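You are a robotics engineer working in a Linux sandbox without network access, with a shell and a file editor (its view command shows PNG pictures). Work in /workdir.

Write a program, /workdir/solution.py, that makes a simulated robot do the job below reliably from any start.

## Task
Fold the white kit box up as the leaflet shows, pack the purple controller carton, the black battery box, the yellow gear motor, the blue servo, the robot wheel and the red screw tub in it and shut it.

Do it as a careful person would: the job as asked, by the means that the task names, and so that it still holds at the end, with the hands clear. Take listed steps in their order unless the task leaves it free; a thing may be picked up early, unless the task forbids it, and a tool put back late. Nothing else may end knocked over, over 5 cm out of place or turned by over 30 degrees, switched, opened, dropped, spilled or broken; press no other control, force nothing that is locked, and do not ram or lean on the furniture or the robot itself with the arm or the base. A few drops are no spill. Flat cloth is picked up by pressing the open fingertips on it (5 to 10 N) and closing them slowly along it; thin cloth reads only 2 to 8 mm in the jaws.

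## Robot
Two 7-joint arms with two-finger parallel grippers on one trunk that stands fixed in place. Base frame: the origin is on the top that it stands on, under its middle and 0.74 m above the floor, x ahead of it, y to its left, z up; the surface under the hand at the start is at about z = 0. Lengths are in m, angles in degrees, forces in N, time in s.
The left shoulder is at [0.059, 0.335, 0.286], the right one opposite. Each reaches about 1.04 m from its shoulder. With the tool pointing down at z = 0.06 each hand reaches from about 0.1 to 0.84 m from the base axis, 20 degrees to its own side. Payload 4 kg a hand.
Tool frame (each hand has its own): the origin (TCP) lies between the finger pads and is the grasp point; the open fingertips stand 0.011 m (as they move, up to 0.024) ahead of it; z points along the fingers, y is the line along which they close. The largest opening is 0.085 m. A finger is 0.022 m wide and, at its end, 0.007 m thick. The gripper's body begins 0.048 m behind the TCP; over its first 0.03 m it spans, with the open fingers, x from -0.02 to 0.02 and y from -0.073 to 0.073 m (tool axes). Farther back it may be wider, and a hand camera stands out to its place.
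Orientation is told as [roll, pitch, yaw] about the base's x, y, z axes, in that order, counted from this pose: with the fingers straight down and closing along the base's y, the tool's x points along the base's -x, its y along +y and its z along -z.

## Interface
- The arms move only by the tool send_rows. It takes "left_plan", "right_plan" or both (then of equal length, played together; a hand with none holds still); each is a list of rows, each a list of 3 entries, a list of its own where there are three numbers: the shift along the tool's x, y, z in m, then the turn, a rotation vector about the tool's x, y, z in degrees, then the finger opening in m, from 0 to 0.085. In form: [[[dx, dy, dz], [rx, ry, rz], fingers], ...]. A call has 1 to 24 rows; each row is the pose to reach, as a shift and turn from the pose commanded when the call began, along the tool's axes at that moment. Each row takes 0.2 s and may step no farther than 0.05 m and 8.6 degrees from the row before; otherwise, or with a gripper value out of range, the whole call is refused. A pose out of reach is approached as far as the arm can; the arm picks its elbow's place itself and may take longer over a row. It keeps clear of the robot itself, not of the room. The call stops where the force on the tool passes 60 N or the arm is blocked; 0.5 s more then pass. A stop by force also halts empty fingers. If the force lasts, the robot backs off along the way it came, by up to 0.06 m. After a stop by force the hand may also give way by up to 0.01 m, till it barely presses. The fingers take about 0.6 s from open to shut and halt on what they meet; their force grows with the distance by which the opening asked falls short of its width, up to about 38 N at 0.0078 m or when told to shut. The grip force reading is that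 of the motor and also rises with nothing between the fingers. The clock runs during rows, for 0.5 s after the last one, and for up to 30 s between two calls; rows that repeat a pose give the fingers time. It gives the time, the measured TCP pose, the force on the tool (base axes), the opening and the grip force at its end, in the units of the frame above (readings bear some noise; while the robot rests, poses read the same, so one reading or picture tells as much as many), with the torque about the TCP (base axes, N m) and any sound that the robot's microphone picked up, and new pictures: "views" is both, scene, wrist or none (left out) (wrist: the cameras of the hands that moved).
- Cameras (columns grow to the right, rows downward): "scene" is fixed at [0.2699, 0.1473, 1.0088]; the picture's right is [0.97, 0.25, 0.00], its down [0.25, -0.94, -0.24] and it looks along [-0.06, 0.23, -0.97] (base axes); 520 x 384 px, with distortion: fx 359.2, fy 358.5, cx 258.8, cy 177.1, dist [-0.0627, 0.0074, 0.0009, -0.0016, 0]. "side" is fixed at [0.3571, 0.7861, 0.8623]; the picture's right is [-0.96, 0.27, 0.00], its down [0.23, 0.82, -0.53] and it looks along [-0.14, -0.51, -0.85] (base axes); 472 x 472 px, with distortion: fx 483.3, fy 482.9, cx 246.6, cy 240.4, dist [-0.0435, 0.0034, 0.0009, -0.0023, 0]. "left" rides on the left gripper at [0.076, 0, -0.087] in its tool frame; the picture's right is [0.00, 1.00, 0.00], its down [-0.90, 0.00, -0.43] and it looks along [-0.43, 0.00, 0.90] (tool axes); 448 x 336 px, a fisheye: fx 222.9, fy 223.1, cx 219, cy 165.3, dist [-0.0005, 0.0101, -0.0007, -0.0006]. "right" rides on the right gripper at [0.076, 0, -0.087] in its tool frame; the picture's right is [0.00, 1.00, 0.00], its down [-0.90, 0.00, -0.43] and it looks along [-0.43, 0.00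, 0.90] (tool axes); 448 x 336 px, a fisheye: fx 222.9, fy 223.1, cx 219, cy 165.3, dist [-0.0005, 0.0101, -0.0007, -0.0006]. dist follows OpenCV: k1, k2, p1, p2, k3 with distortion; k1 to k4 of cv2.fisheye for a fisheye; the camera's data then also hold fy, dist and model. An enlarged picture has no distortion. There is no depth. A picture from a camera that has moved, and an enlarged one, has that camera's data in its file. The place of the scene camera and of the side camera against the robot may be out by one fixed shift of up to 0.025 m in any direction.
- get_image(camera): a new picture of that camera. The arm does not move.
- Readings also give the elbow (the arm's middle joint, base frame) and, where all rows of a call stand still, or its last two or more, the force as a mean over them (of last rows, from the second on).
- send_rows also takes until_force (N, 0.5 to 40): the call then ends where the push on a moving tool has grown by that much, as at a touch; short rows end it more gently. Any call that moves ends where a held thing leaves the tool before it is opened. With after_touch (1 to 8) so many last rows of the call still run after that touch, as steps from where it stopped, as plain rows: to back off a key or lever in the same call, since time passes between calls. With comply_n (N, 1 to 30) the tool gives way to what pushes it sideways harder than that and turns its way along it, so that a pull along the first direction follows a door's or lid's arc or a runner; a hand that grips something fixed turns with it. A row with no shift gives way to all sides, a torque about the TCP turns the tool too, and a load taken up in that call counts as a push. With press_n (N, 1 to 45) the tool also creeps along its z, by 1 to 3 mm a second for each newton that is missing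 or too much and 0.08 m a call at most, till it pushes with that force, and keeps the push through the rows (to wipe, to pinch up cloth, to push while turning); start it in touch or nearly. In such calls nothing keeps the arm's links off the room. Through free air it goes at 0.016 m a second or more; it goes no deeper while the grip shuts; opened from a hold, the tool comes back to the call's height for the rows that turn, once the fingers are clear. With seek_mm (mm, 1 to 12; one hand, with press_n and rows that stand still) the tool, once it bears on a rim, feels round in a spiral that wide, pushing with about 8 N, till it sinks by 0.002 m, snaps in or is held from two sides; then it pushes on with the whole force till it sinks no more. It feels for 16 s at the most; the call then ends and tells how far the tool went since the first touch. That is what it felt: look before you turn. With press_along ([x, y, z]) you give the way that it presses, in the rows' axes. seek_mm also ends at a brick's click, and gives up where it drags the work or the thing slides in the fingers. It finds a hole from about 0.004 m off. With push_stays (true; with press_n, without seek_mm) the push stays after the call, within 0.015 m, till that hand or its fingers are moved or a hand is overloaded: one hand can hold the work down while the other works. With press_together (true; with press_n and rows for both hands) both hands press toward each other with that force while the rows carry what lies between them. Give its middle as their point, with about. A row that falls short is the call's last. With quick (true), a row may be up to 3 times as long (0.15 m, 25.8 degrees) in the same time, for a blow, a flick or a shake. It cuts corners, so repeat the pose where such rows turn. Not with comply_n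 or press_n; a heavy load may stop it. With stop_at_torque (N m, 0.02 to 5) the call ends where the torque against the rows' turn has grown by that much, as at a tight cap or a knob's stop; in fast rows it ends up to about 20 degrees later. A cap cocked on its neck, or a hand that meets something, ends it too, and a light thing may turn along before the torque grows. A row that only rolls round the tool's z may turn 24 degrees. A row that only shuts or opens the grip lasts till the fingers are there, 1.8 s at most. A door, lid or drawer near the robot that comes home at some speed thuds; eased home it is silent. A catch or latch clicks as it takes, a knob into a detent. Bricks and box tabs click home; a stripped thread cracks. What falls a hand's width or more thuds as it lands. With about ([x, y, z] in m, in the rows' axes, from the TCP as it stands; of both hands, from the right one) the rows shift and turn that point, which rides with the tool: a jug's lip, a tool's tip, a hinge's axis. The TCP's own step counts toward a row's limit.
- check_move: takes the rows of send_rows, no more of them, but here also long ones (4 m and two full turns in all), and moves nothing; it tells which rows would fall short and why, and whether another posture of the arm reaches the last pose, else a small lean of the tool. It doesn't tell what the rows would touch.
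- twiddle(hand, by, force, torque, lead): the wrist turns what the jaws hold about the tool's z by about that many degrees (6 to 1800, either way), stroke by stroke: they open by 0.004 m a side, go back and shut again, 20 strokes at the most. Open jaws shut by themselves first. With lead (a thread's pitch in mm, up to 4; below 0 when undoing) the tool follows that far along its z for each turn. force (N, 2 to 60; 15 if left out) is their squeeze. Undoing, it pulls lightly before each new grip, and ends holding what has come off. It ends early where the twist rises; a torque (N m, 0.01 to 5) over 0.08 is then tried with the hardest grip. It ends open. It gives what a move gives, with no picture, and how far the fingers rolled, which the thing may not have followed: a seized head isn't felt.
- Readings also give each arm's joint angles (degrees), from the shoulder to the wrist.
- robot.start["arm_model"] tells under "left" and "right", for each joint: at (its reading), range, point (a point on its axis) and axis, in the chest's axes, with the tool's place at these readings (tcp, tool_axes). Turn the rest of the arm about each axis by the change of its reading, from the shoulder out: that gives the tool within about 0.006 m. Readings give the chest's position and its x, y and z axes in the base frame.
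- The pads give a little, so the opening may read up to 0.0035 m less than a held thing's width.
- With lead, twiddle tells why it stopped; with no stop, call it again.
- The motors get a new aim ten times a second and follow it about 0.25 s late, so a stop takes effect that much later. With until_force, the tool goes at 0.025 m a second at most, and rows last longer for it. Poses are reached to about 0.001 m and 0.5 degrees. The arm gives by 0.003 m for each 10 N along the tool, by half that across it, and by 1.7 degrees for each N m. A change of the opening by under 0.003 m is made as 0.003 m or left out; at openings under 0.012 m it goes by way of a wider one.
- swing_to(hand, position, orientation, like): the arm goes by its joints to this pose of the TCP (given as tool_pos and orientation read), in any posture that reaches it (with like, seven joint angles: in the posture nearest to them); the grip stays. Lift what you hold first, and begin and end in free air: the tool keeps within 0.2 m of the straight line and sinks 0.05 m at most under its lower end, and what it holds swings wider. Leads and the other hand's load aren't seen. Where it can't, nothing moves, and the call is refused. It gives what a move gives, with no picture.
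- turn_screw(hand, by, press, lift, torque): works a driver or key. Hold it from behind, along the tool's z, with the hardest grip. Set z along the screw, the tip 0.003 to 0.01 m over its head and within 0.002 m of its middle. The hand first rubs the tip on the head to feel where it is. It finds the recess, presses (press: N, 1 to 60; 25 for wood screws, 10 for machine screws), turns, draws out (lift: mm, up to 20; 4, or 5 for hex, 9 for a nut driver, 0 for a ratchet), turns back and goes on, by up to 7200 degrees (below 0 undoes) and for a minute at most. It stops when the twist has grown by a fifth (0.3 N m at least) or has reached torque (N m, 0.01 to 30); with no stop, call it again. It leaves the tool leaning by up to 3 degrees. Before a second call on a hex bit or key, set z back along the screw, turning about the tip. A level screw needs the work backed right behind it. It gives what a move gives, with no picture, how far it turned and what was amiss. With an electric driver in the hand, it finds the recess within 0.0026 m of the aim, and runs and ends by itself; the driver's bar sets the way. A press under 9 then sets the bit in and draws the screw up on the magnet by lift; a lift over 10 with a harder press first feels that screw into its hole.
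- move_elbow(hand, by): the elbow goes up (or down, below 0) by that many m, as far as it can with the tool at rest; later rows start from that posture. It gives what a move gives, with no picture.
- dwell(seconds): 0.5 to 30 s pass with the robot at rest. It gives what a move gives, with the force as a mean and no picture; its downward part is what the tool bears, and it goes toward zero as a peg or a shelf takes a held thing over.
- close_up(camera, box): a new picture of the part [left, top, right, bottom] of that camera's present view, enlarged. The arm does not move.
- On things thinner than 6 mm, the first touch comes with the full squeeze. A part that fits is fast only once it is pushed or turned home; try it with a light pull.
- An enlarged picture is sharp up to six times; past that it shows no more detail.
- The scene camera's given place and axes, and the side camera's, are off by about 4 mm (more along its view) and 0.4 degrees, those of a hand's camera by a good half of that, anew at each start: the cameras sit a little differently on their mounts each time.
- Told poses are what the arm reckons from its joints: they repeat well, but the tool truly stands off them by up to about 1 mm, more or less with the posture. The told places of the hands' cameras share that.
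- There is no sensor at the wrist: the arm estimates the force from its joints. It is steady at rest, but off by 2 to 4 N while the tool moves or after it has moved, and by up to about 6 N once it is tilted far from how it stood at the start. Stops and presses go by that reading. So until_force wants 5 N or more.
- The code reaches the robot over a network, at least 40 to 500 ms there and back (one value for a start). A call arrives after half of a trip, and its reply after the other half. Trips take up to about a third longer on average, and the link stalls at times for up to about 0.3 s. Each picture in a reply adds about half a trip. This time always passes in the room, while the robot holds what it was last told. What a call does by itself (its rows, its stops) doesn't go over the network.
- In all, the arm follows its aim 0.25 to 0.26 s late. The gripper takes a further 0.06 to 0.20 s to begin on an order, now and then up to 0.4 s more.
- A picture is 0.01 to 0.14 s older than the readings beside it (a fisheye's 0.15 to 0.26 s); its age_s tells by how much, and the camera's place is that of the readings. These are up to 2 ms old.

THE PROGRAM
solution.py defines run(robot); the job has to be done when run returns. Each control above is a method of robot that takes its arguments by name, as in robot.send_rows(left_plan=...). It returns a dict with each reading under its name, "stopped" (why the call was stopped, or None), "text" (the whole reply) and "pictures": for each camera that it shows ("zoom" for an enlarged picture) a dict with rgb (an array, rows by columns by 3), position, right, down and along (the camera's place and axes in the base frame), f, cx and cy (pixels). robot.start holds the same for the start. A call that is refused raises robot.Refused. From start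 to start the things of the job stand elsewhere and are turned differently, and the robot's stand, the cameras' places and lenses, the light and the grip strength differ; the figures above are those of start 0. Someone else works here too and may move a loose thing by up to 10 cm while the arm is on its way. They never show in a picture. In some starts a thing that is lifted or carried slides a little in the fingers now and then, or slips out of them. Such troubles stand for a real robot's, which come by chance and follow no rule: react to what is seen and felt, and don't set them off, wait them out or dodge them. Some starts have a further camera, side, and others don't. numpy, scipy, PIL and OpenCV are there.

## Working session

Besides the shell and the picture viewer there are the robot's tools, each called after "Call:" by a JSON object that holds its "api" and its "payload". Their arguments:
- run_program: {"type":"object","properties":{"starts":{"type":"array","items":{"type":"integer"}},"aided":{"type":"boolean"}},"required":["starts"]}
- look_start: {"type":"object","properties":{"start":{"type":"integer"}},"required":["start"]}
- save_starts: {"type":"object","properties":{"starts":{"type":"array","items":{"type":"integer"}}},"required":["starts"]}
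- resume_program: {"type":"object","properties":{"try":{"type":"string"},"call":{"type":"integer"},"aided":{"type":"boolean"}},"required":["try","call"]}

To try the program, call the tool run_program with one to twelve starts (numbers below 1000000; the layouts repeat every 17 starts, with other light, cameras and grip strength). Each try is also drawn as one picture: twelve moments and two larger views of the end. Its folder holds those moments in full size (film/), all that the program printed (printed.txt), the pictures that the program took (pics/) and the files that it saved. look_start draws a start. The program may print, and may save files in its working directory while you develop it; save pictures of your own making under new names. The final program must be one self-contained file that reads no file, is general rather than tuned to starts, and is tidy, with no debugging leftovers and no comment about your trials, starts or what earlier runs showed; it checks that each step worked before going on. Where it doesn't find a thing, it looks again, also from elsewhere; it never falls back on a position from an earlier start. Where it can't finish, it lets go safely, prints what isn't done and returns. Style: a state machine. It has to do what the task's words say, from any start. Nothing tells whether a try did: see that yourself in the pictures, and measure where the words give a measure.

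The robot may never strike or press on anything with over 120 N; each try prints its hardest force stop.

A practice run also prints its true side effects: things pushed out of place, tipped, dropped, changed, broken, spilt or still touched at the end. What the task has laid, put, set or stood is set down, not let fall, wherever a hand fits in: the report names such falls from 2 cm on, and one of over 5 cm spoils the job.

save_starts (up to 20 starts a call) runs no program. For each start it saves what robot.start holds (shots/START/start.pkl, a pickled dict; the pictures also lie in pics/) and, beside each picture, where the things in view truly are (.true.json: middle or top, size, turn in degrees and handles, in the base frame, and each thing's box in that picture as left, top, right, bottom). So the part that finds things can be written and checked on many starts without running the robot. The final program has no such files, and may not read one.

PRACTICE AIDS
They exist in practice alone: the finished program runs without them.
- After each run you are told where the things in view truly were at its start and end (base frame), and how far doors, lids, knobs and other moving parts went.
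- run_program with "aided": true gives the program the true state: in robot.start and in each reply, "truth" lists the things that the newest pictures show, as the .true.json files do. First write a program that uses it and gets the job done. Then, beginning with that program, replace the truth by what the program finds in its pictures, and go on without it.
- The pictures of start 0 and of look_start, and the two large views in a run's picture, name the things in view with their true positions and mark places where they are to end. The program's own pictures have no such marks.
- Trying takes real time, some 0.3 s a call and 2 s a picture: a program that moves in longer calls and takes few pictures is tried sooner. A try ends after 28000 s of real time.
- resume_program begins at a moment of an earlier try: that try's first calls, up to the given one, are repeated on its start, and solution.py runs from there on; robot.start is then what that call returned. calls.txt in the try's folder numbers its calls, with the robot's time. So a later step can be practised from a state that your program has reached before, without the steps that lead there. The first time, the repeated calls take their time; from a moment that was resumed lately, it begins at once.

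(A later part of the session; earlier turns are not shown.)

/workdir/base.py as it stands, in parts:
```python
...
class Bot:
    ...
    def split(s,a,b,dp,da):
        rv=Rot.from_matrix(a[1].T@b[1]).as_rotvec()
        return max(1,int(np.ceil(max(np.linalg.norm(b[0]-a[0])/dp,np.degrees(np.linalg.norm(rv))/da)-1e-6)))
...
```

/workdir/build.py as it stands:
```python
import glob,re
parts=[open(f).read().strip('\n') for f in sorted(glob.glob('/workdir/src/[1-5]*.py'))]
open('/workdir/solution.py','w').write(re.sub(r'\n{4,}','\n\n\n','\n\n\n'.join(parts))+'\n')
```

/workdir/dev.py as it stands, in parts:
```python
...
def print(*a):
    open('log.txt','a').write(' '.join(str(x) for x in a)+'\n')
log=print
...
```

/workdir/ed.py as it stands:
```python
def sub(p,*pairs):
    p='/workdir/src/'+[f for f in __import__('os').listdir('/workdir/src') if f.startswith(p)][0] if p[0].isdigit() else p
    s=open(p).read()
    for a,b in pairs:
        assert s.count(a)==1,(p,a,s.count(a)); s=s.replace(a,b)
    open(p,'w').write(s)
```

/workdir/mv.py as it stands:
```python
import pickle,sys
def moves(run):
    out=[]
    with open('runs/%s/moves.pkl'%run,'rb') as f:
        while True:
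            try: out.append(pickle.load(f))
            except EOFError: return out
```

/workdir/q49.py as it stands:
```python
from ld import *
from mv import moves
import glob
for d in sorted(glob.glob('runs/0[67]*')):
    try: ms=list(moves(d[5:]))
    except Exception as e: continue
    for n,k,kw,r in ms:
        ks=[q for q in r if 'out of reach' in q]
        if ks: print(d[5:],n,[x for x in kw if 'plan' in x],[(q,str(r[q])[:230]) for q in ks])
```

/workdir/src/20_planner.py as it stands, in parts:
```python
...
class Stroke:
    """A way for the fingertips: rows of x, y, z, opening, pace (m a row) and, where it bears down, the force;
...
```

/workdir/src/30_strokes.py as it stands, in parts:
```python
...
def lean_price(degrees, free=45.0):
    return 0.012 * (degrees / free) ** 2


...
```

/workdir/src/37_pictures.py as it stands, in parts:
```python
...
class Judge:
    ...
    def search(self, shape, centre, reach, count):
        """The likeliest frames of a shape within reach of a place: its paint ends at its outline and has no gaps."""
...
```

```bash
cd /workdir; python3 - <<'E'
import glob,re,collections
c=collections.Counter(); t=collections.Counter()
for f in sorted(glob.glob('runs/07[039]*/log.txt')+glob.glob('runs/080*/log.txt')):
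    L=open(f).read().split('\n'); cur=None; seen=[]
    for l in L:
        m=re.match(r'FOLD (.*?) t=\d+ call=(\d+) (.*)',l)
        if m: cur=m
        if ' seen box' in l: seen.append(l)
        if l.startswith('CHECK'): last=seen[-1]
        if l.startswith('   -> ') and cur:
            t[cur.group(1)]+=1
            if 'FAILED' in l:
                c[cur.group(1)]+=1
                if 'wing' in cur.group(1): print(f[5:18],cur.group(1),cur.group(2),cur.group(3),re.search(r'err \S+',last) and re.search(r'err \S+',last).group(0))
print({k:(c[k],t[k]) for k in t})
E
grep -n "blue servo" -A4 runs/080_start1032/log.txt | cut -c1-170 | head -60
```

```text
070_start135/ right wing 279 m11 r z[0.  0.2] x[1. 0.] @[163 196] | l z[-0.5 -0.5] x[-0.7  0.7] @[-75 250] err -1.0,-2.7,-0.5
070_start135/ right wing 302 m13 r z[0.  0.2] x[1. 0.] @[163 196] | l z[-0.  -0.7] x[-1.  0.] @[ 30 250] err 0.1,-3.0,0.1
073_start161/ left wing 266 m12 l z[ 0.  -0.6] x[-1.  0.] @[-163  216] | r z[0.  0.5] x[-0.  -0.9] @[ 30 150] err -1.1,-1.0,0.4
073_start166/ left wing 281 m13 l z[ 0.  -0.6] x[-1.  0.] @[-163  226] | r z[0.  0.3] x[-0. -1.] @[ 30 150] err -0.8,0.4,0.2
079_start1013 right wing 207 m21 r z[0.  0.2] x[-1.  0.] @[163 206] | l z[-0.  -0.5] x[0.  0.9] @[-30 250] err 0.5,-0.9,-0.3
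079_start1014 right wing 219 m16 r z[0.  0.2] x[-1.  0.] @[163 216] | l z[-0.  -0.7] x[-0.  -0.7] @[-30 250] err 1.4,-2.5,0.0
079_start1019 right wing 371 m13 r z[0.  0.2] x[1. 0.] @[163 196] | l z[-0.  -0.7] x[-1.  0.] @[ 30 250] err 1.5,-1.8,-0.3
080_start1031 right wing 222 m16 r z[0.  0.2] x[1. 0.] @[163 196] | l z[-0.4 -0.4] x[-0.7  0.7] @[-75 250] err 1.5,0.6,0.1
080_start1036 right wing 279 m10 r z[0.  0.2] x[1. 0.] @[163 196] | l z[-0.  -0.7] x[-1.  0.] @[-30 200] err 0.4,-1.7,-0.1
{'left side': (1, 52), 'right side': (1, 53), 'left front ear': (0, 48), 'left back ear': (2, 50), 'right back ear': (5, 53), 'right front ear': (4, 52), 'front wall': (0, 48), 'inner wall': (2, 49), 'right wing': (7, 54), 'left wing': (2, 49), 'tuck flap': (0, 47), 'back wall': (2, 49), 'lid': (0, 46)}
177:SLIDE blue servo t=1240 call=556 
178-     move ('left', {'wall': 'left side'}, 2, array([-0.058,  0.147]), 50)
179-     lesc seen box -48,156,49 d1.0 err -1.1,-0.1,-0.2 
180-     lesc seen box -60,147,49 d1.1 err -0.1,0.3,-0.2 
181:FETCH blue servo t=1266 call=567 
182-     item servo right True err -0.8,1.8,0 
183-     item servo right True err 0.4,1.9,-1 
184:STOW blue servo t=1307 call=582 
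185-   stopped swing_to stopped (right hand): the held thing left the tool; the commanded pose is now the measured one
186-   sound thud
187:blue servo: stopped (right hand): the held thing left the tool; the commanded pose is now the measured one
188:RECOVER blue servo t=1318 call=584 
189-     lerisc seen box -60,147,49 d1.1 err -0.2,1.0,-0.3 rbe=90/98
190:STOW blue servo t=1319 call=588 
191:SEEK blue servo t=1319 call=588 
192-     item servo right True err -0.2,1.7,-3 
193:FETCH blue servo t=1327 call=593 
194-     item servo right True err -0.6,1.2,0 
195-     item servo right True err -1.1,0.5,1 
196:STOW blue servo t=1344 call=602 
197-     risc seen box -60,147,49 d0.8 err -0.2,0.9,-0.0 rbe=90/98
198-     item servo right True err -0.5,-0.2,0 
199:COUNT blue servo t=1359 call=613 
200-     riscsi seen box -61,147,49 d1.0 err -0.1,1.3,-0.1 lbe=83/92 rbe=90/98
201-     item carton right True err -1.0,0.1,2 
202-     item box right True err -0.4,0.3,0 
203-     item motor right True err -2.1,0.3,2 
```

```bash
cd /workdir; python3 - <<'E'
import glob,re,collections
T=collections.defaultdict(lambda:[0,0]); E=collections.defaultdict(lambda:[0,0])
for f in sorted(glob.glob('runs/06[78]*/log.txt')+glob.glob('runs/07[039]*/log.txt')+glob.glob('runs/080*/log.txt')):
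    L=open(f).read().split('\n'); cur=None
    for l in L:
        m=re.match(r'FOLD (.*?) t=\d+ call=(\d+) m\S+ (\w) z\[(.*?)\] x\[(.*?)\] @\[(.*?)\]',l)
        if m: cur=m
        if l.startswith('   -> ') and cur:
            z=tuple(float(x)+0 for x in cur.group(4).split()); at=int(cur.group(6).split()[1])
            if 'wing' in cur.group(1):
                k=(cur.group(1)[0],z[1],at); T[k][1]+=1; T[k][0]+='FAILED' in l
            if 'ear' in cur.group(1):
                w=cur.group(1).split(); k=(z[0]*(1 if w[0]=='right' else -1)+0,z[1]*(1 if w[1]=='back' else -1)+0); E[k][1]+=1; E[k][0]+='FAILED' in l
            cur=None
print(' '.join('%s%+.1f@%d:%d/%d'%(*k,*v) for k,v in sorted(T.items())))
print(' '.join('%+.1f,%+.1f:%d/%d'%(*k,*v) for k,v in sorted(E.items())))
E
grep -n "wing" src/10_geometry.py
```

```text
l-0.6@216:1/5 l-0.6@226:1/3 l-0.6@236:0/2 l-0.4@196:0/3 l-0.4@206:0/1 l-0.4@216:0/8 l-0.4@226:0/11 l-0.4@236:0/12 l-0.2@216:0/2 l-0.2@226:0/7 l-0.2@236:0/2 l+0.0@216:0/5 l+0.0@236:0/2 l+0.2@196:0/1 l+0.2@206:0/1 l+0.2@216:0/2 l+0.4@196:0/1 l+0.6@196:0/1 l+0.6@206:0/1 r-0.6@216:0/13 r-0.6@226:0/3 r-0.6@236:0/16 r-0.4@216:0/4 r-0.4@226:0/1 r-0.2@206:0/1 r-0.2@216:0/6 r-0.2@226:0/4 r-0.2@236:0/5 r+0.0@226:0/2 r+0.2@196:6/14 r+0.2@206:1/2 r+0.2@216:1/2 r+0.4@206:0/1 r+0.6@206:0/1 r+0.6@216:0/1
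-0.2,-0.5:0/1 -0.2,-0.3:0/27 -0.2,+0.0:0/43 -0.2,+0.2:1/12 -0.1,-0.6:0/2 +0.0,-0.6:1/18 +0.0,-0.5:0/18 +0.0,-0.3:0/37 +0.0,+0.0:0/49 +0.0,+0.2:5/45 +0.1,-0.6:0/6 +0.2,-0.5:2/11 +0.2,-0.3:4/20 +0.2,+0.0:2/6
158:    wing = [(97.3, 134.3), (107.3, 136.8), (116.8, 143.2), (125, 153), (134.2, 167.3), (143.2, 184.8),
165:        panels[name + " wing"] = Panel("lid", (s * 97.3, 216.5), (s, 0), [(s * x, y) for x, y in wing])
```

```bash
cd /workdir; sed -i "s#runs/0\[67\]\*#runs/080*#" q49.py; python3 q49.py; PYTHONPATH=. python3 - <<'E'
from ed import sub
sub('30',("""        strokes.append(Stroke(rows, axes, lean_price(lean, 60 if lean > 0 else 25) + lean_price(tilt, 18), **parts))
""","""        price = lean_price(lean, 60 if lean > 0 else 22) + lean_price(tilt, 22 if tilt > 0 else 13)
        strokes.append(Stroke(rows, axes, price, **parts))
"""))
E
cat S.sh; time timeout 420 ./S.sh 5 12 13 16 2>&1 | cut -c1-400
```

```text
080_start1036 179 ['right_plan'] [('right hand out of reach, approached as far as the arm can', 'row 21 (row 21: the arm would meet the other arm; short by 0.004 m and 0.0 degrees)')]
080_start1036 181 ['right_plan'] [('right hand out of reach, approached as far as the arm can', 'row 1 (row 1: the arm would meet the other arm; short by 0.011 m and 0.0 degrees)')]
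#!/bin/bash
# S.sh layouts... : sim in the background on both cores -> o1.txt
cd /workdir; : > o1.txt; printf '%s\n' "$@" | xargs -P2 -I{} sh -c 'timeout 900 python3 sim.py {} 2>&1 | tail -4 >> o1.txt'; sort -n o1.txt
5 0 OK t=1020 cpu=182 n0 [13,14,125 1s] ls:r4 [9,9,125 1s] rs:r2 [14,15,131 9s] lfe:l20 [14,12,117 8s] rbe:r10 [13,10,117 6s] rfe:r4 [15,14,127 4s] [15,14,122 3s] lbe:r-2 fw:l10 [12,13,68 10s] [12,13,72 11s] iw:r0 lw:l11 [18,17,97 5s] rw:l15 [17,18,96 6s] tf:r4 [22,17,91 3s] [-2,17,76 6s] bw:l5 + + + + + [-1,16,86 6s] + ld:l15 
12 0 OK t=1086 cpu=214 n7 [12,15,123 1s] ls:r7 [10,9,123 1s] [none] rs:r0 [14,15,134 10s] lfe:l21 [13,10,110 11s] rfe:l17 [13,11,110 6s] rbe:r9 [13,16,135 3s] [13,16,135 3s] lbe:r0 [12,13,125 14s] fw:l8 [11,12,60 12s] iw:r5 lw:l13 [19,17,95 6s] rw:l13 tf:l8 [17,14,84 4s] [0,16,69 6s] bw:l8 [-5,15,49 12s] + + + + [-5,14,44 8s] + [-5,16,49 7s] + [-5,16,53 5s] ld:l11 
13 0 OK t=916 cpu=174 n0 [15,15,112 2s] ls:r15 [9,8,127 4s] rs:r9 lfe:l12 [20,14,118 16s] lbe:r21 rfe:l16 rbe:r9 fw:l10 [13,13,73 16s] [17,12,83 13s] iw:r0 rw:l10 [19,12,83 4s] tf:r10 !left wing: no free way for the arms! [13,12,73 5s] [12,13,73 5s] lw:l-3 [-2,17,77 6s] bw:l7 + + + + + [-1,17,81 5s] + ld:l16 
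16 0 OK t=872 cpu=171 n0 [15,11,138 5s] [13,11,138 5s] ls:r8 [19,18,48 14s] rs:r14 rfe:r17 lfe:r16 lbe:r16 [16,18,5 7s] [16,17,0 8s] rbe:r9 [16,15,-4 14s] [16,18,5 13s] fw:r2 iw:r10 [10,12,-58 16s] lw:l20 tf:l17 rw:r12 bw:l12 + [21,11,-44 13s] + + + + + [16,13,-54 5s] ld:l7 
real	6m34.341s
user	12m25.970s
sys	0m7.600s
```

```bash
cd /workdir; sed -i "s/^for run,call in .*/for run,call in (('080_start1036',179),('080_start1036',181)):/; /^# smallest/,\$d" q50.py; timeout 100 python3 q50.py; grep -n "LIMB_RADII" src/*.py | cut -c1-150
```

```text
080_start1036 179 [(21, 16, 20), (22, 16, 27), (22, 31, 28)] [(20, 244), (22, 182), (20, 228), (8, 40), (18, 22)] [65.6, 54.1, -18.7, 75.1, 17.1, 42.0, 6.9]
080_start1036 181 [(21, 16, 20), (22, 16, 27), (22, 31, 28)] [(20, 244), (22, 182), (20, 228), (8, 39), (18, 22)] [65.6, 54.1, -18.7, 75.1, 17.1, 42.0, 6.9]
src/20_planner.py:23:LIMB_RADII = np.r_[0.07, 0.07, 0.06, 0.052, 0.052, 0.066, np.full(5, 0.048)]
src/20_planner.py:25:ARM_RADII = np.r_[HAND_RADII, LIMB_RADII]
src/20_planner.py:309:        room = np.minimum(room, clearance(self.round_arm(hand), limbs, LIMB_RADII).min(1, initial=1))
src/20_planner.py:348:        own = np.linalg.norm(gripper[:, :, None] - upper_arm[:, None], axis=-1) - HAND_RADII[:, None] - LIMB_RADII[3]
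```

```bash
cd /workdir; sed -i 's/^LIMB_RADII = np.r_\[0.07, 0.07, 0.06,/LIMB_RADII = np.r_[0.076, 0.075, 0.06,/' src/20_planner.py; grep -n "^LIMB_RADII" src/20_planner.py; timeout 400 ./S.sh 5 12 2>&1 | cut -c1-400; python3 build.py; awk 'length>120' solution.py | wc -l; python3 -m py_compile solution.py && echo ok; grep -c "dev only\|open(" solution.py; rm -rf src_bak_081; cp -r src src_bak_081
```

```text
23:LIMB_RADII = np.r_[0.076, 0.075, 0.06, 0.052, 0.052, 0.066, np.full(5, 0.048)]
5 0 OK t=1011 cpu=169 n0 [13,14,125 1s] ls:r4 [9,9,125 2s] rs:r2 [14,15,131 13s] lfe:l20 [14,12,117 8s] rbe:r10 [14,11,112 5s] rfe:l11 [15,14,127 2s] [15,14,122 2s] [15,14,127 3s] lbe:r0 fw:l9 [11,13,72 12s] iw:r4 lw:l15 [20,15,92 6s] rw:l7 [21,17,91 4s] tf:r7 [-2,17,76 4s] bw:l4 + + + + + [-2,17,80 5s] + ld:l16 
12 0 OK t=1114 cpu=231 n7 [12,15,123 2s] ls:r7 [10,9,123 1s] [none] rs:r0 [14,15,134 8s] lfe:l20 [13,10,110 7s] rfe:l16 [11,11,110 5s] rbe:r7 [4,19,165 2s] [4,19,160 2s] lbe:r0 [7,13,125 12s] fw:l4 [12,11,55 9s] iw:r2 lw:l11 [19,13,85 9s] tf:r6 !tuck flap: no free way for the arms! tf:r4 [18,15,90 4s] [16,12,80 5s] [14,11,75 5s] [16,12,80 5s] rw:l-6 [6,16,80 4s] [6,14,65 3s] bw:l-1 [7,14,65 7s] + 
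0
ok
0
```

Call:
{"api": "run_program", "payload": {"starts": [196,197,198,199,200,201,202,203,204,205,206,207]}}

```text
start 196: the program ran to its end; ended at 1511 s after 632 calls; force stops 0; side effects: none; picture: runs/081_start196/film.png
truly, at the start (base frame, m): white kit box middle [0.204, 0.225, 0.001], turned 144.0 degrees; purple controller carton middle [0.475, 0.446, 0.013], turned -140.0 degrees; white kit box inside top [0.203, 0.224, 0.002], turned 144.0 degrees; black battery box middle [0.407, 0.39, 0.013], turned -143.0 degrees; yellow gear motor middle [0.427, 0.504, 0.014], turned -139.0 degrees; blue servo middle [0.36, 0.447, 0.012], turned -142.0 degrees; robot wheel middle [0.379, 0.563, 0.013], turned -138.0 degrees; red screw tub middle [0.31, 0.507, 0.014], turned -141.0 degrees; box leaflet middle [0.382, 0.031, 0.133], turned -125.0 degrees; goods tray middle [0.393, 0.477, 0.005], turned -141.0 degrees; white kit box left back ear middle [0.247, 0.069, 0.001], turned to 0.0 degrees (shut 90.0, open 0.0); white kit box left side middle [0.307, 0.149, 0.001], turned to 0.0 degrees (shut 90.0, open 0.0); white kit box left front ear middle [0.367, 0.231, 0.001], turned to -0.0 degrees (shut 90.0, open 0.0); white kit box left lid wing middle [0.179, -0.008, 0.001], turned to 0.0 degrees (shut 90.0, open 0.0); white kit box back wall middle [0.144, 0.144, 0.001], turned to -0.0 degrees (shut 90.0, open 0.0); white kit box inner wall middle [0.298, 0.353, 0.001], turned to -0.0 degrees (shut 90.0, open 0.0)
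truly, at the end (base frame, m): white kit box wall top middle [0.125, 0.152, 0.054], turned to 92.4 degrees (shut 90.0, open 0.0); white kit box lid flap middle [0.119, 0.152, 0.033], turned to 88.2 degrees (shut 90.0, open 0.0); white kit box front wall middle [0.127, 0.151, 0.028], turned to 89.5 degrees (shut 90.0, open 0.0); white kit box inner wall middle [0.122, 0.152, 0.028], turned to 86.8 degrees (shut 90.0, open 0.0); white kit box lid middle [0.047, 0.16, 0.055], turned to 91.5 degrees (shut 90.0, open 0.0); white kit box left lid wing middle [0.041, 0.063, 0.034], turned to 92.5 degrees (shut 90.0, open 0.0); white kit box back wall middle [-0.023, 0.167, 0.028], turned to 87.7 degrees (shut 90.0, open 0.0); white kit box right side middle [0.063, 0.26, 0.028], turned to 89.4 degrees (shut 90.0, open 0.0); white kit box left side middle [0.042, 0.058, 0.028], turned to 89.7 degrees (shut 90.0, open 0.0); box leaflet middle [0.386, 0.027, 0.133], turned -126.0 degrees; goods tray middle [0.393, 0.477, 0.005], turned -141.0 degrees
truly, parts that move: white kit box left back ear turns from 90 (shut) to 0 (open) degrees: 0 at the start, -80.6 to 172 on the way, 90 at the end; white kit box left side turns from 90 (shut) to 0 (open) degrees: 0 at the start, 0 to 164.6 on the way, 89.7 at the end; white kit box left front ear turns from 90 (shut) to 0 (open) degrees: -0 at the start, -74.3 to 172 on the way, 89.6 at the end; white kit box left lid wing turns from 90 (shut) to 0 (open) degrees: 0 at the start, 0 to 172 on the way, 92.5 at the end; white kit box back wall turns from 90 (shut) to 0 (open) degrees: -0 at the start, -0.5 to 90.5 on the way, 87.7 at the end; white kit box inner wall turns from 90 (shut) to 0 (open) degrees: -0 at the start, -0 to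 98.2 on the way, 86.8 at the end; white kit box front wall turns from 90 (shut) to 0 (open) degrees: -0 at the start, -0 to 90.4 on the way, 89.5 at the end; white kit box wall top turns from 90 (shut) to 0 (open) degrees: -0 at the start, -0 to 96.3 on the way, 92.4 at the end
The box is folded, packed and shut.

start 197: the program ran to its end; ended at 923 s after 440 calls; force stops 0; side effects: none; picture: runs/081_start197/film.png
truly, at the start (base frame, m): white kit box middle [0.141, 0.177, 0.001], turned -12.0 degrees; purple controller carton middle [0.115, -0.169, 0.013], turned 89.0 degrees; white kit box inside top [0.141, 0.178, 0.002], turned -12.0 degrees; black battery box middle [0.118, -0.081, 0.013], turned 86.0 degrees; yellow gear motor middle [0.191, -0.172, 0.014], turned 90.0 degrees; blue servo middle [0.192, -0.084, 0.012], turned 87.0 degrees; robot wheel middle [0.267, -0.175, 0.013], turned 91.0 degrees; red screw tub middle [0.27, -0.087, 0.014], turned 88.0 degrees; white kit box right side middle [0.265, 0.15, 0.001], turned to 0.0 degrees (shut 90.0, open 0.0); white kit box right front ear middle [0.244, 0.051, 0.001], turned to -0.0 degrees (shut 90.0, open 0.0); white kit box right back ear middle [0.286, 0.249, 0.001], turned to 0.0 degrees (shut 90.0, open 0.0); white kit box right lid wing middle [0.298, 0.35, 0.001], turned to 0.0 degrees (shut 90.0, open 0.0); white kit box front wall middle [0.119, 0.078, 0.001], turned to -0.0 degrees (shut 90.0, open 0.0); goods tray middle [0.193, -0.128, 0.005], turned 88.0 degrees; white kit box wall top middle [0.113, 0.05, 0.001], turned to -0.0 degrees (shut 90.0, open 0.0); white kit box back wall middle [0.162, 0.276, 0.001], turned to -0.0 degrees (shut 90.0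, open 0.0)
truly, at the end (base frame, m): white kit box wall top middle [0.198, 0.078, 0.054], turned to 86.0 degrees (shut 90.0, open 0.0); white kit box front wall middle [0.197, 0.076, 0.028], turned to 89.5 degrees (shut 90.0, open 0.0); white kit box lid flap middle [0.201, 0.083, 0.03], turned to 88.7 degrees (shut 90.0, open 0.0); white kit box inner wall middle [0.2, 0.081, 0.028], turned to 93.2 degrees (shut 90.0, open 0.0); white kit box lid middle [0.233, 0.147, 0.053], turned to 91.4 degrees (shut 90.0, open 0.0); white kit box left lid wing middle [0.145, 0.187, 0.033], turned to 91.9 degrees (shut 90.0, open 0.0); white kit box right lid wing middle [0.318, 0.101, 0.033], turned to 92.1 degrees (shut 90.0, open 0.0); white kit box left side middle [0.14, 0.189, 0.028], turned to 89.2 degrees (shut 90.0, open 0.0); white kit box back wall middle [0.264, 0.21, 0.028], turned to 89.2 degrees (shut 90.0, open 0.0); white kit box right side middle [0.321, 0.098, 0.028], turned to 89.4 degrees (shut 90.0, open 0.0); goods tray middle [0.193, -0.128, 0.005], turned 88.0 degrees; yellow polishing cloth middle [-0.123, -0.16, 0.018], its own corners [[-0.197, -0.14, 0.001], [-0.212, -0.224, 0.007], [-0.039, -0.137, 0.001], [-0.114, -0.034, 0.001]], 29% lying open; box leaflet middle [-0.17, 0.296, 0.133], turned 101.0 degrees
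truly, parts that move: white kit box right side turns from 90 (shut) to 0 (open) degrees: 0 at the start, 0 to 164.7 on the way, 89.4 at the end; white kit box right front ear turns from 90 (shut) to 0 (open) degrees: -0 at the start, -74.4 to 172 on the way, 89.6 at the end; white kit box right back ear turns from 90 (shut) to 0 (open) degrees: 0 at the start, -81 to 172 on the way, 89.7 at the end; white kit box right lid wing turns from 90 (shut) to 0 (open) degrees: 0 at the start, 0 to 172 on the way, 92.1 at the end; white kit box front wall turns from 90 (shut) to 0 (open) degrees: -0 at the start, -0 to 90.5 on the way, 89.5 at the end; white kit box wall top turns from 90 (shut) to 0 (open) degrees: -0 at the start, -0 to 87.5 on the way, 86 at the end; white kit box back wall turns from 90 (shut) to 0 (open) degrees: -0 at the start, -0.6 to 90.5 on the way, 89.2 at the end; white kit box inner wall turns from 90 (shut) to 0 (open) degrees: -0 at the start, -0 to 126.1 on the way, 93.2 at the end
The box is folded, packed and shut.

start 198: the program ran to its end; ended at 1053 s after 502 calls; force stops 0; side effects: none; picture: runs/081_start198/film.png
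truly, at the start (base frame, m): white kit box middle [0.219, 0.214, 0.001], turned 124.0 degrees; purple controller carton middle [0.482, 0.481, 0.013], turned -143.0 degrees; white kit box inside top [0.218, 0.213, 0.002], turned 124.0 degrees; black battery box middle [0.411, 0.43, 0.013], turned -146.0 degrees; yellow gear motor middle [0.438, 0.543, 0.014], turned -142.0 degrees; blue servo middle [0.367, 0.49, 0.012], turned -145.0 degrees; robot wheel middle [0.393, 0.605, 0.013], turned -141.0 degrees; red screw tub middle [0.322, 0.553, 0.014], turned -144.0 degrees; box leaflet middle [0.381, -0.032, 0.133], turned -130.0 degrees; goods tray middle [0.402, 0.517, 0.005], turned -144.0 degrees; white kit box left side middle [0.291, 0.108, 0.001], turned to 0.0 degrees (shut 90.0, open 0.0); white kit box left front ear middle [0.374, 0.166, 0.001], turned to -0.0 degrees (shut 90.0, open 0.0); white kit box left back ear middle [0.208, 0.052, 0.001], turned to 0.0 degrees (shut 90.0, open 0.0); white kit box inner wall middle [0.349, 0.303, 0.001], turned to -0.0 degrees (shut 90.0, open 0.0); white kit box right front ear middle [0.231, 0.376, 0.001], turned to -0.0 degrees (shut 90.0, open 0.0); white kit box wall top middle [0.326, 0.287, 0.001], turned to -0.0 degrees (shut 90.0, open 0.0)
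truly, at the end (base frame, m): white kit box inside top [0.231, 0.151, 0.002], turned -45.0 degrees; white kit box wall top middle [0.179, 0.099, 0.054], turned to 92.0 degrees (shut 90.0, open 0.0); white kit box front wall middle [0.178, 0.097, 0.028], turned to 89.5 degrees (shut 90.0, open 0.0); white kit box lid flap middle [0.184, 0.103, 0.03], turned to 87.3 degrees (shut 90.0, open 0.0); white kit box inner wall middle [0.181, 0.101, 0.028], turned to 87.2 degrees (shut 90.0, open 0.0); white kit box lid middle [0.234, 0.154, 0.053], turned to 92.6 degrees (shut 90.0, open 0.0); white kit box left lid wing middle [0.164, 0.22, 0.033], turned to 92.3 degrees (shut 90.0, open 0.0); white kit box left side middle [0.159, 0.221, 0.028], turned to 89.9 degrees (shut 90.0, open 0.0); white kit box back wall middle [0.284, 0.203, 0.028], turned to 87.9 degrees (shut 90.0, open 0.0); white kit box right lid wing middle [0.3, 0.083, 0.033], turned to 92.5 degrees (shut 90.0, open 0.0); white kit box right side middle [0.302, 0.079, 0.028], turned to 90.2 degrees (shut 90.0, open 0.0); box leaflet middle [0.381, -0.032, 0.133], turned -130.0 degrees; goods tray middle [0.401, 0.517, 0.005], turned -144.0 degrees; yellow polishing cloth middle [0.624, 0.309, 0.018], its own corners [[0.663, 0.242, 0.001], [0.733, 0.291, 0.007], [0.549, 0.353, 0.001], [0.529, 0.226, 0.001]], 29% lying open
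truly, parts that move: white kit box left side turns from 90 (shut) to 0 (open) degrees: 0 at the start, 0 to 164.8 on the way, 89.9 at the end; white kit box left front ear turns from 90 (shut) to 0 (open) degrees: -0 at the start, -75.1 to 172 on the way, 89.6 at the end; white kit box left back ear turns from 90 (shut) to 0 (open) degrees: 0 at the start, -81.8 to 172 on the way, 91.4 at the end; white kit box inner wall turns from 90 (shut) to 0 (open) degrees: -0 at the start, -0 to 105.2 on the way, 87.2 at the end; white kit box right front ear turns from 90 (shut) to 0 (open) degrees: -0 at the start, -76.5 to 172 on the way, 89.6 at the end; white kit box wall top turns from 90 (shut) to 0 (open) degrees: -0 at the start, -0.1 to 93.3 on the way, 92 at the end; white kit box front wall turns from 90 (shut) to 0 (open) degrees: -0 at the start, -0.1 to 90.4 on the way, 89.5 at the end; white kit box back wall turns from 90 (shut) to 0 (open) degrees: -0 at the start, -0.7 to 90.6 on the way, 87.9 at the end
The box is folded, packed and shut.

start 199: the program ran to its end; ended at 1324 s after 637 calls; force stops 0; side effects: none; picture: runs/081_start199/film.png
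truly, at the start (base frame, m): white kit box middle [0.108, 0.122, 0.001], turned 124.0 degrees; purple controller carton middle [0.405, 0.376, 0.013], turned -133.0 degrees; white kit box inside top [0.107, 0.121, 0.002], turned 124.0 degrees; black battery box middle [0.344, 0.313, 0.013], turned -136.0 degrees; yellow gear motor middle [0.35, 0.429, 0.014], turned -132.0 degrees; blue servo middle [0.291, 0.364, 0.012], turned -135.0 degrees; robot wheel middle [0.295, 0.482, 0.013], turned -131.0 degrees; red screw tub middle [0.234, 0.418, 0.014], turned -134.0 degrees; box leaflet middle [0.257, -0.102, 0.133], turned -146.0 degrees; white kit box left front ear middle [0.264, 0.073, 0.001], turned to -0.0 degrees (shut 90.0, open 0.0); white kit box left side middle [0.18, 0.016, 0.001], turned to 0.0 degrees (shut 90.0, open 0.0); white kit box inner wall middle [0.24, 0.211, 0.001], turned to -0.0 degrees (shut 90.0, open 0.0); white kit box wall top middle [0.216, 0.195, 0.001], turned to -0.0 degrees (shut 90.0, open 0.0); white kit box front wall middle [0.192, 0.179, 0.001], turned to -0.0 degrees (shut 90.0, open 0.0); yellow polishing cloth middle [0.554, 0.238, 0.018], its own corners [[0.592, 0.172, 0.001], [0.662, 0.221, 0.007], [0.478, 0.282, 0.001], [0.459, 0.156, 0.001]], 29% lying open; goods tray middle [0.32, 0.397, 0.005], turned -134.0 degrees
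truly, at the end (base frame, m): white kit box middle [-0.047, 0.174, 0.001], turned 55.0 degrees; white kit box wall top middle [0.012, 0.132, 0.054], turned to 80.8 degrees (shut 90.0, open 0.0); white kit box lid flap middle [0.007, 0.135, 0.034], turned to 88.8 degrees (shut 90.0, open 0.0); white kit box front wall middle [0.014, 0.13, 0.028], turned to 89.5 degrees (shut 90.0, open 0.0); white kit box inner wall middle [0.01, 0.133, 0.029], turned to 98.4 degrees (shut 90.0, open 0.0); white kit box lid middle [-0.052, 0.177, 0.055], turned to 91.0 degrees (shut 90.0, open 0.0); white kit box left lid wing middle [-0.104, 0.096, 0.035], turned to 91.8 degrees (shut 90.0, open 0.0); white kit box back wall middle [-0.109, 0.217, 0.028], turned to 87.9 degrees (shut 90.0, open 0.0); white kit box left side middle [-0.106, 0.091, 0.028], turned to 90.0 degrees (shut 90.0, open 0.0); white kit box right side middle [0.011, 0.256, 0.028], turned to 89.2 degrees (shut 90.0, open 0.0); box leaflet middle [0.257, -0.102, 0.133], turned -146.0 degrees; goods tray middle [0.319, 0.397, 0.005], turned -134.0 degrees
truly, parts that move: white kit box left front ear turns from 90 (shut) to 0 (open) degrees: -0 at the start, -75.2 to 172 on the way, 89.6 at the end; white kit box left side turns from 90 (shut) to 0 (open) degrees: 0 at the start, 0 to 164.9 on the way, 90 at the end; white kit box inner wall turns from 90 (shut) to 0 (open) degrees: -0 at the start, -0 to 125.8 on the way, 98.4 at the end; white kit box wall top turns from 90 (shut) to 0 (open) degrees: -0 at the start, -0 to 91.1 on the way, 80.8 at the end; white kit box front wall turns from 90 (shut) to 0 (open) degrees: -0 at the start, -0 to 90.5 on the way, 89.5 at the end; white kit box left back ear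 turns from 90 (shut) to 0 (open) degrees: 0 at the start, -82 to 172 on the way, 92.1 at the end; white kit box back wall turns from 90 (shut) to 0 (open) degrees: -0 at the start, -0.2 to 90.5 on the way, 87.9 at the end; white kit box right side turns from 90 (shut) to 0 (open) degrees: 0 at the start, 0 to 164 on the way, 89.2 at the end
blue servo: no free way for the arms
The box is folded, packed and shut.

start 200: the program ran to its end; ended at 1088 s after 534 calls; force stops 0; side effects: none; picture: runs/081_start200/film.png
truly, at the start (base frame, m): white kit box middle [0.116, 0.126, 0.001], turned 113.0 degrees; purple controller carton middle [0.416, 0.439, 0.013], turned -118.0 degrees; white kit box inside top [0.115, 0.125, 0.002], turned 113.0 degrees; black battery box middle [0.373, 0.362, 0.013], turned -121.0 degrees; yellow gear motor middle [0.35, 0.476, 0.014], turned -117.0 degrees; blue servo middle [0.308, 0.398, 0.012], turned -120.0 degrees; robot wheel middle [0.283, 0.513, 0.013], turned -116.0 degrees; red screw tub middle [0.24, 0.436, 0.014], turned -119.0 degrees; box leaflet middle [0.365, -0.054, 0.133], turned -135.0 degrees; white kit box left front ear middle [0.259, 0.048, 0.001], turned to -0.0 degrees (shut 90.0, open 0.0); white kit box inner wall middle [0.263, 0.187, 0.001], turned to -0.0 degrees (shut 90.0, open 0.0); white kit box wall top middle [0.236, 0.176, 0.001], turned to -0.0 degrees (shut 90.0, open 0.0); white kit box front wall middle [0.21, 0.165, 0.001], turned to -0.0 degrees (shut 90.0, open 0.0); white kit box left side middle [0.166, 0.008, 0.001], turned to 0.0 degrees (shut 90.0, open 0.0); goods tray middle [0.328, 0.437, 0.005], turned -119.0 degrees; yellow polishing cloth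 middle [0.554, 0.238, 0.018], its own corners [[0.592, 0.172, 0.001], [0.662, 0.221, 0.007], [0.478, 0.282, 0.001], [0.459, 0.156, 0.001]], 29% lying open
truly, at the end (base frame, m): white kit box wall top middle [0.115, 0.154, 0.054], turned to 93.0 degrees (shut 90.0, open 0.0); white kit box front wall middle [0.117, 0.154, 0.028], turned to 89.5 degrees (shut 90.0, open 0.0); white kit box inner wall middle [0.112, 0.155, 0.028], turned to 86.3 degrees (shut 90.0, open 0.0); white kit box lid flap middle [0.109, 0.155, 0.029], turned to 86.6 degrees (shut 90.0, open 0.0); white kit box lid middle [0.037, 0.161, 0.053], turned to 93.3 degrees (shut 90.0, open 0.0); white kit box back wall middle [-0.033, 0.167, 0.028], turned to 87.8 degrees (shut 90.0, open 0.0); white kit box left lid wing middle [0.032, 0.064, 0.032], turned to 91.6 degrees (shut 90.0, open 0.0); white kit box right side middle [0.051, 0.261, 0.028], turned to 90.0 degrees (shut 90.0, open 0.0); white kit box left side middle [0.034, 0.06, 0.028], turned to 89.7 degrees (shut 90.0, open 0.0); box leaflet middle [0.365, -0.054, 0.133], turned -135.0 degrees; goods tray middle [0.328, 0.437, 0.005], turned -119.0 degrees; yellow polishing cloth middle [0.554, 0.238, 0.018], its own corners [[0.592, 0.172, 0.001], [0.662, 0.221, 0.007], [0.478, 0.282, 0.001], [0.459, 0.156, 0.001]], 29% lying open
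truly, parts that move: white kit box left front ear turns from 90 (shut) to 0 (open) degrees: -0 at the start, -75.4 to 172 on the way, 89.6 at the end; white kit box inner wall turns from 90 (shut) to 0 (open) degrees: -0 at the start, -0 to 96.5 on the way, 86.3 at the end; white kit box wall top turns from 90 (shut) to 0 (open) degrees: -0 at the start, -0 to 94 on the way, 93 at the end; white kit box front wall turns from 90 (shut) to 0 (open) degrees: -0 at the start, -0 to 90.5 on the way, 89.5 at the end; white kit box left side turns from 90 (shut) to 0 (open) degrees: 0 at the start, 0 to 164.9 on the way, 89.7 at the end; white kit box right front ear turns from 90 (shut) to 0 (open) degrees: -0 at the start, -72.8 to 172 on the way, 89.6 at the end; white kit box back wall turns from 90 (shut) to 0 (open) degrees: -0 at the start, -0.3 to 90.5 on the way, 87.8 at the end; white kit box right side turns from 90 (shut) to 0 (open) degrees: 0 at the start, 0 to 164 on the way, 90 at the end
The box is folded, packed and shut.

start 201: the program ran to its end; ended at 984 s after 486 calls; force stops 0; side effects: none; picture: runs/081_start201/film.png
truly, at the start (base frame, m): white kit box middle [0.274, 0.33, 0.001], turned 124.0 degrees; purple controller carton middle [0.538, 0.54, 0.013], turned -149.0 degrees; white kit box inside top [0.273, 0.33, 0.002], turned 124.0 degrees; black battery box middle [0.462, 0.496, 0.013], turned -152.0 degrees; yellow gear motor middle [0.501, 0.606, 0.014], turned -148.0 degrees; blue servo middle [0.425, 0.56, 0.012], turned -151.0 degrees; robot wheel middle [0.463, 0.672, 0.013], turned -147.0 degrees; red screw tub middle [0.386, 0.628, 0.014], turned -150.0 degrees; box leaflet middle [0.43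, 0.055, 0.133], turned -137.0 degrees; goods tray middle [0.462, 0.584, 0.005], turned -150.0 degrees; white kit box left back ear middle [0.262, 0.169, 0.001], turned to 0.0 degrees (shut 90.0, open 0.0); white kit box left side middle [0.345, 0.225, 0.001], turned to 0.0 degrees (shut 90.0, open 0.0); white kit box left lid wing middle [0.173, 0.119, 0.001], turned to 0.0 degrees (shut 90.0, open 0.0); white kit box left front ear middle [0.429, 0.282, 0.001], turned to -0.0 degrees (shut 90.0, open 0.0); white kit box right front ear middle [0.287, 0.493, 0.001], turned to -0.0 degrees (shut 90.0, open 0.0); white kit box inner wall middle [0.405, 0.419, 0.001], turned to -0.0 degrees (shut 90.0, open 0.0)
truly, at the end (base frame, m): white kit box wall top middle [0.429, 0.398, 0.054], turned to 94.4 degrees (shut 90.0, open 0.0); white kit box front wall middle [0.43, 0.4, 0.028], turned to 89.5 degrees (shut 90.0, open 0.0); white kit box lid flap middle [0.424, 0.394, 0.029], turned to 87.2 degrees (shut 90.0, open 0.0); white kit box inner wall middle [0.427, 0.396, 0.028], turned to 84.8 degrees (shut 90.0, open 0.0); white kit box lid middle [0.373, 0.344, 0.053], turned to 92.7 degrees (shut 90.0, open 0.0); white kit box right lid wing middle [0.308, 0.416, 0.032], turned to 92.2 degrees (shut 90.0, open 0.0); white kit box back wall middle [0.322, 0.295, 0.028], turned to 88.1 degrees (shut 90.0, open 0.0); goods tray middle [0.462, 0.584, 0.005], turned -150.0 degrees; white kit box left side middle [0.447, 0.275, 0.028], turned to 89.7 degrees (shut 90.0, open 0.0); white kit box right side middle [0.306, 0.42, 0.028], turned to 89.7 degrees (shut 90.0, open 0.0); box leaflet middle [0.43, 0.055, 0.133], turned -137.0 degrees; yellow polishing cloth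 middle [0.695, 0.379, 0.018], its own corners [[0.733, 0.313, 0.001], [0.803, 0.362, 0.007], [0.62, 0.423, 0.001], [0.6, 0.297, 0.001]], 29% lying open
truly, parts that move: white kit box left back ear turns from 90 (shut) to 0 (open) degrees: 0 at the start, -77.6 to 172 on the way, 93.8 at the end; white kit box left side turns from 90 (shut) to 0 (open) degrees: 0 at the start, 0 to 163.9 on the way, 89.7 at the end; white kit box left lid wing turns from 90 (shut) to 0 (open) degrees: 0 at the start, 0 to 172 on the way, 92 at the end; white kit box left front ear turns from 90 (shut) to 0 (open) degrees: -0 at the start, -72.8 to 172 on the way, 89.6 at the end; white kit box right front ear turns from 90 (shut) to 0 (open) degrees: -0 at the start, -76 to 172 on the way, 89.6 at the end; white kit box inner wall turns from 90 (shut) to 0 (open) degrees: -0 at the start, -0 to 105.8 on the way, 84.8 at the end; white kit box back wall turns from 90 (shut) to 0 (open) degrees: -0 at the start, -0.6 to 90.5 on the way, 88.1 at the end; white kit box lid turns from 90 (shut) to 0 (open) degrees: 0 at the start, -2.2 to 92.7 on the way, 92.7 at the end
The box is folded, packed and shut.

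start 202: the program ran to its end; ended at 1070 s after 465 calls; force stops 0; side effects: none; picture: runs/081_start202/film.png
truly, at the start (base frame, m): white kit box middle [0.321, 0.37, 0.001], turned 144.0 degrees; purple controller carton middle [0.617, 0.6, 0.013], turned -147.0 degrees; white kit box inside top [0.32, 0.369, 0.002], turned 144.0 degrees; black battery box middle [0.542, 0.554, 0.013], turned -150.0 degrees; yellow gear motor middle [0.577, 0.665, 0.014], turned -146.0 degrees; blue servo middle [0.503, 0.617, 0.012], turned -149.0 degrees; robot wheel middle [0.536, 0.729, 0.013], turned -145.0 degrees; red screw tub middle [0.462, 0.683, 0.014], turned -148.0 degrees; box leaflet middle [0.44, 0.11, 0.133], turned -129.0 degrees; white kit box left lid wing middle [0.298, 0.137, 0.001], turned to 0.0 degrees (shut 90.0, open 0.0); white kit box left back ear middle [0.365, 0.214, 0.001], turned to 0.0 degrees (shut 90.0, open 0.0); goods tray middle [0.539, 0.642, 0.005], turned -148.0 degrees; white kit box inner wall middle [0.414, 0.498, 0.001], turned to -0.0 degrees (shut 90.0, open 0.0); white kit box wall top middle [0.398, 0.475, 0.001], turned to -0.0 degrees (shut 90.0, open 0.0); white kit box lid middle [0.204, 0.21, 0.001], turned to 0.0 degrees (shut 90.0, open 0.0); white kit box right front ear middle [0.278, 0.527, 0.001], turned to -0.0 degrees (shut 90.0, open 0.0)
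truly, at the end (base frame, m): white kit box middle [0.279, 0.283, 0.001], turned 13.0 degrees; white kit box inside top [0.279, 0.284, 0.002], turned 13.0 degrees; white kit box wall top middle [0.295, 0.212, 0.054], turned to 94.8 degrees (shut 90.0, open 0.0); white kit box front wall middle [0.296, 0.21, 0.028], turned to 89.5 degrees (shut 90.0, open 0.0); white kit box lid flap middle [0.294, 0.218, 0.03], turned to 87.5 degrees (shut 90.0, open 0.0); box leaflet middle [0.44, 0.11, 0.133], turned -129.0 degrees; white kit box inner wall middle [0.295, 0.215, 0.028], turned to 84.4 degrees (shut 90.0, open 0.0); white kit box lid middle [0.278, 0.288, 0.053], turned to 92.4 degrees (shut 90.0, open 0.0); white kit box left lid wing middle [0.185, 0.263, 0.033], turned to 93.0 degrees (shut 90.0, open 0.0); white kit box left side middle [0.181, 0.26, 0.028], turned to 89.6 degrees (shut 90.0, open 0.0); white kit box right lid wing middle [0.373, 0.306, 0.033], turned to 92.9 degrees (shut 90.0, open 0.0); white kit box back wall middle [0.262, 0.356, 0.028], turned to 88.2 degrees (shut 90.0, open 0.0); white kit box right side middle [0.377, 0.306, 0.028], turned to 90.2 degrees (shut 90.0, open 0.0); goods tray middle [0.539, 0.641, 0.005], turned -148.0 degrees
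truly, parts that move: white kit box left lid wing turns from 90 (shut) to 0 (open) degrees: 0 at the start, 0 to 172 on the way, 93 at the end; white kit box left back ear turns from 90 (shut) to 0 (open) degrees: 0 at the start, -60.9 to 172 on the way, 93.5 at the end; white kit box inner wall turns from 90 (shut) to 0 (open) degrees: -0 at the start, -0 to 120.5 on the way, 84.4 at the end; white kit box wall top turns from 90 (shut) to 0 (open) degrees: -0 at the start, -0.1 to 96.4 on the way, 94.8 at the end; white kit box lid turns from 90 (shut) to 0 (open) degrees: 0 at the start, -0.4 to 92.4 on the way, 92.4 at the end; white kit box right front ear turns from 90 (shut) to 0 (open) degrees: -0 at the start, -75.7 to 172 on the way, 89.6 at the end; white kit box back wall turns from 90 (shut) to 0 (open) degrees: -0 at the start, -0.7 to 90.6 on the way, 88.2 at the end; white kit box left side turns from 90 (shut) to 0 (open) degrees: 0 at the start, 0 to 160.5 on the way, 89.6 at the end
The box is folded, packed and shut.

start 203: the program ran to its end; ended at 1076 s after 562 calls; force stops 0; side effects: none; picture: runs/081_start203/film.png
truly, at the start (base frame, m): white kit box middle [0.209, 0.176, 0.001], turned 139.0 degrees; purple controller carton middle [0.471, 0.452, 0.013], turned -145.0 degrees; white kit box inside top [0.208, 0.175, 0.002], turned 139.0 degrees; black battery box middle [0.398, 0.403, 0.013], turned -148.0 degrees; yellow gear motor middle [0.428, 0.515, 0.014], turned -144.0 degrees; blue servo middle [0.356, 0.464, 0.012], turned -147.0 degrees; robot wheel middle [0.386, 0.578, 0.013], turned -143.0 degrees; red screw tub middle [0.313, 0.529, 0.014], turned -146.0 degrees; box leaflet middle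 [0.384, -0.043, 0.133], turned -135.0 degrees; white kit box left side middle [0.306, 0.093, 0.001], turned to 0.0 degrees (shut 90.0, open 0.0); white kit box left back ear middle [0.24, 0.017, 0.001], turned to 0.0 degrees (shut 90.0, open 0.0); white kit box left front ear middle [0.372, 0.17, 0.001], turned to -0.0 degrees (shut 90.0, open 0.0); white kit box left lid wing middle [0.167, -0.054, 0.001], turned to 0.0 degrees (shut 90.0, open 0.0); goods tray middle [0.392, 0.49, 0.005], turned -146.0 degrees; white kit box back wall middle [0.143, 0.099, 0.001], turned to -0.0 degrees (shut 90.0, open 0.0); white kit box front wall middle [0.275, 0.253, 0.001], turned to -0.0 degrees (shut 90.0, open 0.0)
truly, at the end (base frame, m): white kit box wall top middle [0.177, 0.05, 0.054], turned to 88.2 degrees (shut 90.0, open 0.0); white kit box lid flap middle [0.18, 0.055, 0.035], turned to 89.6 degrees (shut 90.0, open 0.0); white kit box front wall middle [0.176, 0.048, 0.028], turned to 89.5 degrees (shut 90.0, open 0.0); white kit box inner wall middle [0.178, 0.053, 0.028], turned to 91.0 degrees (shut 90.0, open 0.0); white kit box lid middle [0.217, 0.117, 0.056], turned to 90.2 degrees (shut 90.0, open 0.0); white kit box left lid wing middle [0.131, 0.163, 0.035], turned to 91.7 degrees (shut 90.0, open 0.0); white kit box right lid wing middle [0.298, 0.064, 0.035], turned to 91.5 degrees (shut 90.0, open 0.0); white kit box left side middle [0.127, 0.165, 0.028], turned to 89.1 degrees (shut 90.0, open 0.0); white kit box back wall middle [0.253, 0.177, 0.028], turned to 88.3 degrees (shut 90.0, open 0.0); white kit box right side middle [0.301, 0.061, 0.028], turned to 89.6 degrees (shut 90.0, open 0.0); box leaflet middle [0.384, -0.043, 0.133], turned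 -135.0 degrees; goods tray middle [0.392, 0.49, 0.005], turned -146.0 degrees; yellow polishing cloth middle [0.624, 0.309, 0.018], its own corners [[0.663, 0.242, 0.001], [0.733, 0.291, 0.007], [0.549, 0.353, 0.001], [0.529, 0.226, 0.001]], 29% lying open
truly, parts that move: white kit box left side turns from 90 (shut) to 0 (open) degrees: 0 at the start, 0 to 165 on the way, 89.1 at the end; white kit box left back ear turns from 90 (shut) to 0 (open) degrees: 0 at the start, -82 to 172 on the way, 91.9 at the end; white kit box left front ear turns from 90 (shut) to 0 (open) degrees: -0 at the start, -75.4 to 172 on the way, 89.6 at the end; white kit box left lid wing turns from 90 (shut) to 0 (open) degrees: 0 at the start, 0 to 172 on the way, 91.7 at the end; white kit box back wall turns from 90 (shut) to 0 (open) degrees: -0 at the start, -0.5 to 90.5 on the way, 88.3 at the end; white kit box front wall turns from 90 (shut) to 0 (open) degrees: -0 at the start, -0 to 90.5 on the way, 89.5 at the end; white kit box wall top turns from 90 (shut) to 0 (open) degrees: -0 at the start, -0 to 89.9 on the way, 88.2 at the end; white kit box inner wall turns from 90 (shut) to 0 (open) degrees: -0 at the start, -0 to 125.8 on the way, 91 at the end
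The box is folded, packed and shut.

start 204: the program ran to its end; ended at 1302 s after 580 calls; force stops 0; side effects: none; picture: runs/081_start204/film.png
truly, at the start (base frame, m): white kit box middle [0.23, 0.247, 0.001], turned 134.0 degrees; purple controller carton middle [0.495, 0.463, 0.013], turned -139.0 degrees; white kit box inside top [0.229, 0.246, 0.002], turned 134.0 degrees; black battery box middle [0.428, 0.405, 0.013], turned -142.0 degrees; yellow gear motor middle [0.446, 0.52, 0.014], turned -138.0 degrees; blue servo middle [0.38, 0.462, 0.012], turned -141.0 degrees; robot wheel middle [0.397, 0.578, 0.013], turned -137.0 degrees; red screw tub middle [0.33, 0.521, 0.014], turned -140.0 degrees; box leaflet middle [0.326, -0.022, 0.133], turned -143.0 degrees; white kit box left side middle [0.319, 0.155, 0.001], turned to 0.0 degrees (shut 90.0, open 0.0); white kit box left back ear middle [0.246, 0.086, 0.001], turned to 0.0 degrees (shut 90.0, open 0.0); white kit box left front ear middle [0.392, 0.226, 0.001], turned to -0.0 degrees (shut 90.0, open 0.0); goods tray middle [0.413, 0.492, 0.005], turned -140.0 degrees; white kit box left lid wing middle [0.167, 0.022, 0.001], turned to 0.0 degrees (shut 90.0, open 0.0); white kit box back wall middle [0.157, 0.177, 0.001], turned to -0.0 degrees (shut 90.0, open 0.0); white kit box inner wall middle [0.345, 0.357, 0.001], turned to -0.0 degrees (shut 90.0, open 0.0)
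truly, at the end (base frame, m): white kit box middle [0.083, 0.161, 0.001], turned 93.0 degrees; white kit box wall top middle [0.156, 0.165, 0.054], turned to 94.4 degrees (shut 90.0, open 0.0); white kit box lid flap middle [0.149, 0.164, 0.035], turned to 88.8 degrees (shut 90.0, open 0.0); white kit box front wall middle [0.158, 0.165, 0.028], turned to 89.5 degrees (shut 90.0, open 0.0); white kit box inner wall middle [0.153, 0.165, 0.028], turned to 84.8 degrees (shut 90.0, open 0.0); white kit box lid middle [0.077, 0.161, 0.056], turned to 90.9 degrees (shut 90.0, open 0.0); white kit box right lid wing middle [0.077, 0.257, 0.035], turned to 92.5 degrees (shut 90.0, open 0.0); white kit box left lid wing middle [0.086, 0.065, 0.035], turned to 92.6 degrees (shut 90.0, open 0.0); white kit box right side middle [0.078, 0.262, 0.028], turned to 89.7 degrees (shut 90.0, open 0.0); white kit box left side middle [0.088, 0.06, 0.028], turned to 89.9 degrees (shut 90.0, open 0.0); white kit box back wall middle [0.008, 0.157, 0.028], turned to 87.7 degrees (shut 90.0, open 0.0); box leaflet middle [0.326, -0.022, 0.133], turned -143.0 degrees; goods tray middle [0.413, 0.492, 0.005], turned -140.0 degrees
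truly, parts that move: white kit box left side turns from 90 (shut) to 0 (open) degrees: 0 at the start, 0 to 164.6 on the way, 89.9 at the end; white kit box left back ear turns from 90 (shut) to 0 (open) degrees: 0 at the start, -80.7 to 172 on the way, 90 at the end; white kit box left front ear turns from 90 (shut) to 0 (open) degrees: -0 at the start, -74.3 to 172 on the way, 89.6 at the end; white kit box left lid wing turns from 90 (shut) to 0 (open) degrees: 0 at the start, 0 to 172 on the way, 92.6 at the end; white kit box back wall turns from 90 (shut) to 0 (open) degrees: -0 at the start, -0.5 to 90.5 on the way, 87.7 at the end; white kit box inner wall turns from 90 (shut) to 0 (open) degrees: -0 at the start, -0 to 106.2 on the way, 84.8 at the end; white kit box front wall turns from 90 (shut) to 0 (open) degrees: -0 at the start, -0 to 90.4 on the way, 89.5 at the end; white kit box wall top turns from 90 (shut) to 0 (open) degrees: -0 at the start, -0 to 97.6 on the way, 94.4 at the end
The box is folded, packed and shut.

start 205: the program ran to its end; ended at 813 s after 424 calls; force stops 0; side effects: none; picture: runs/081_start205/film.png
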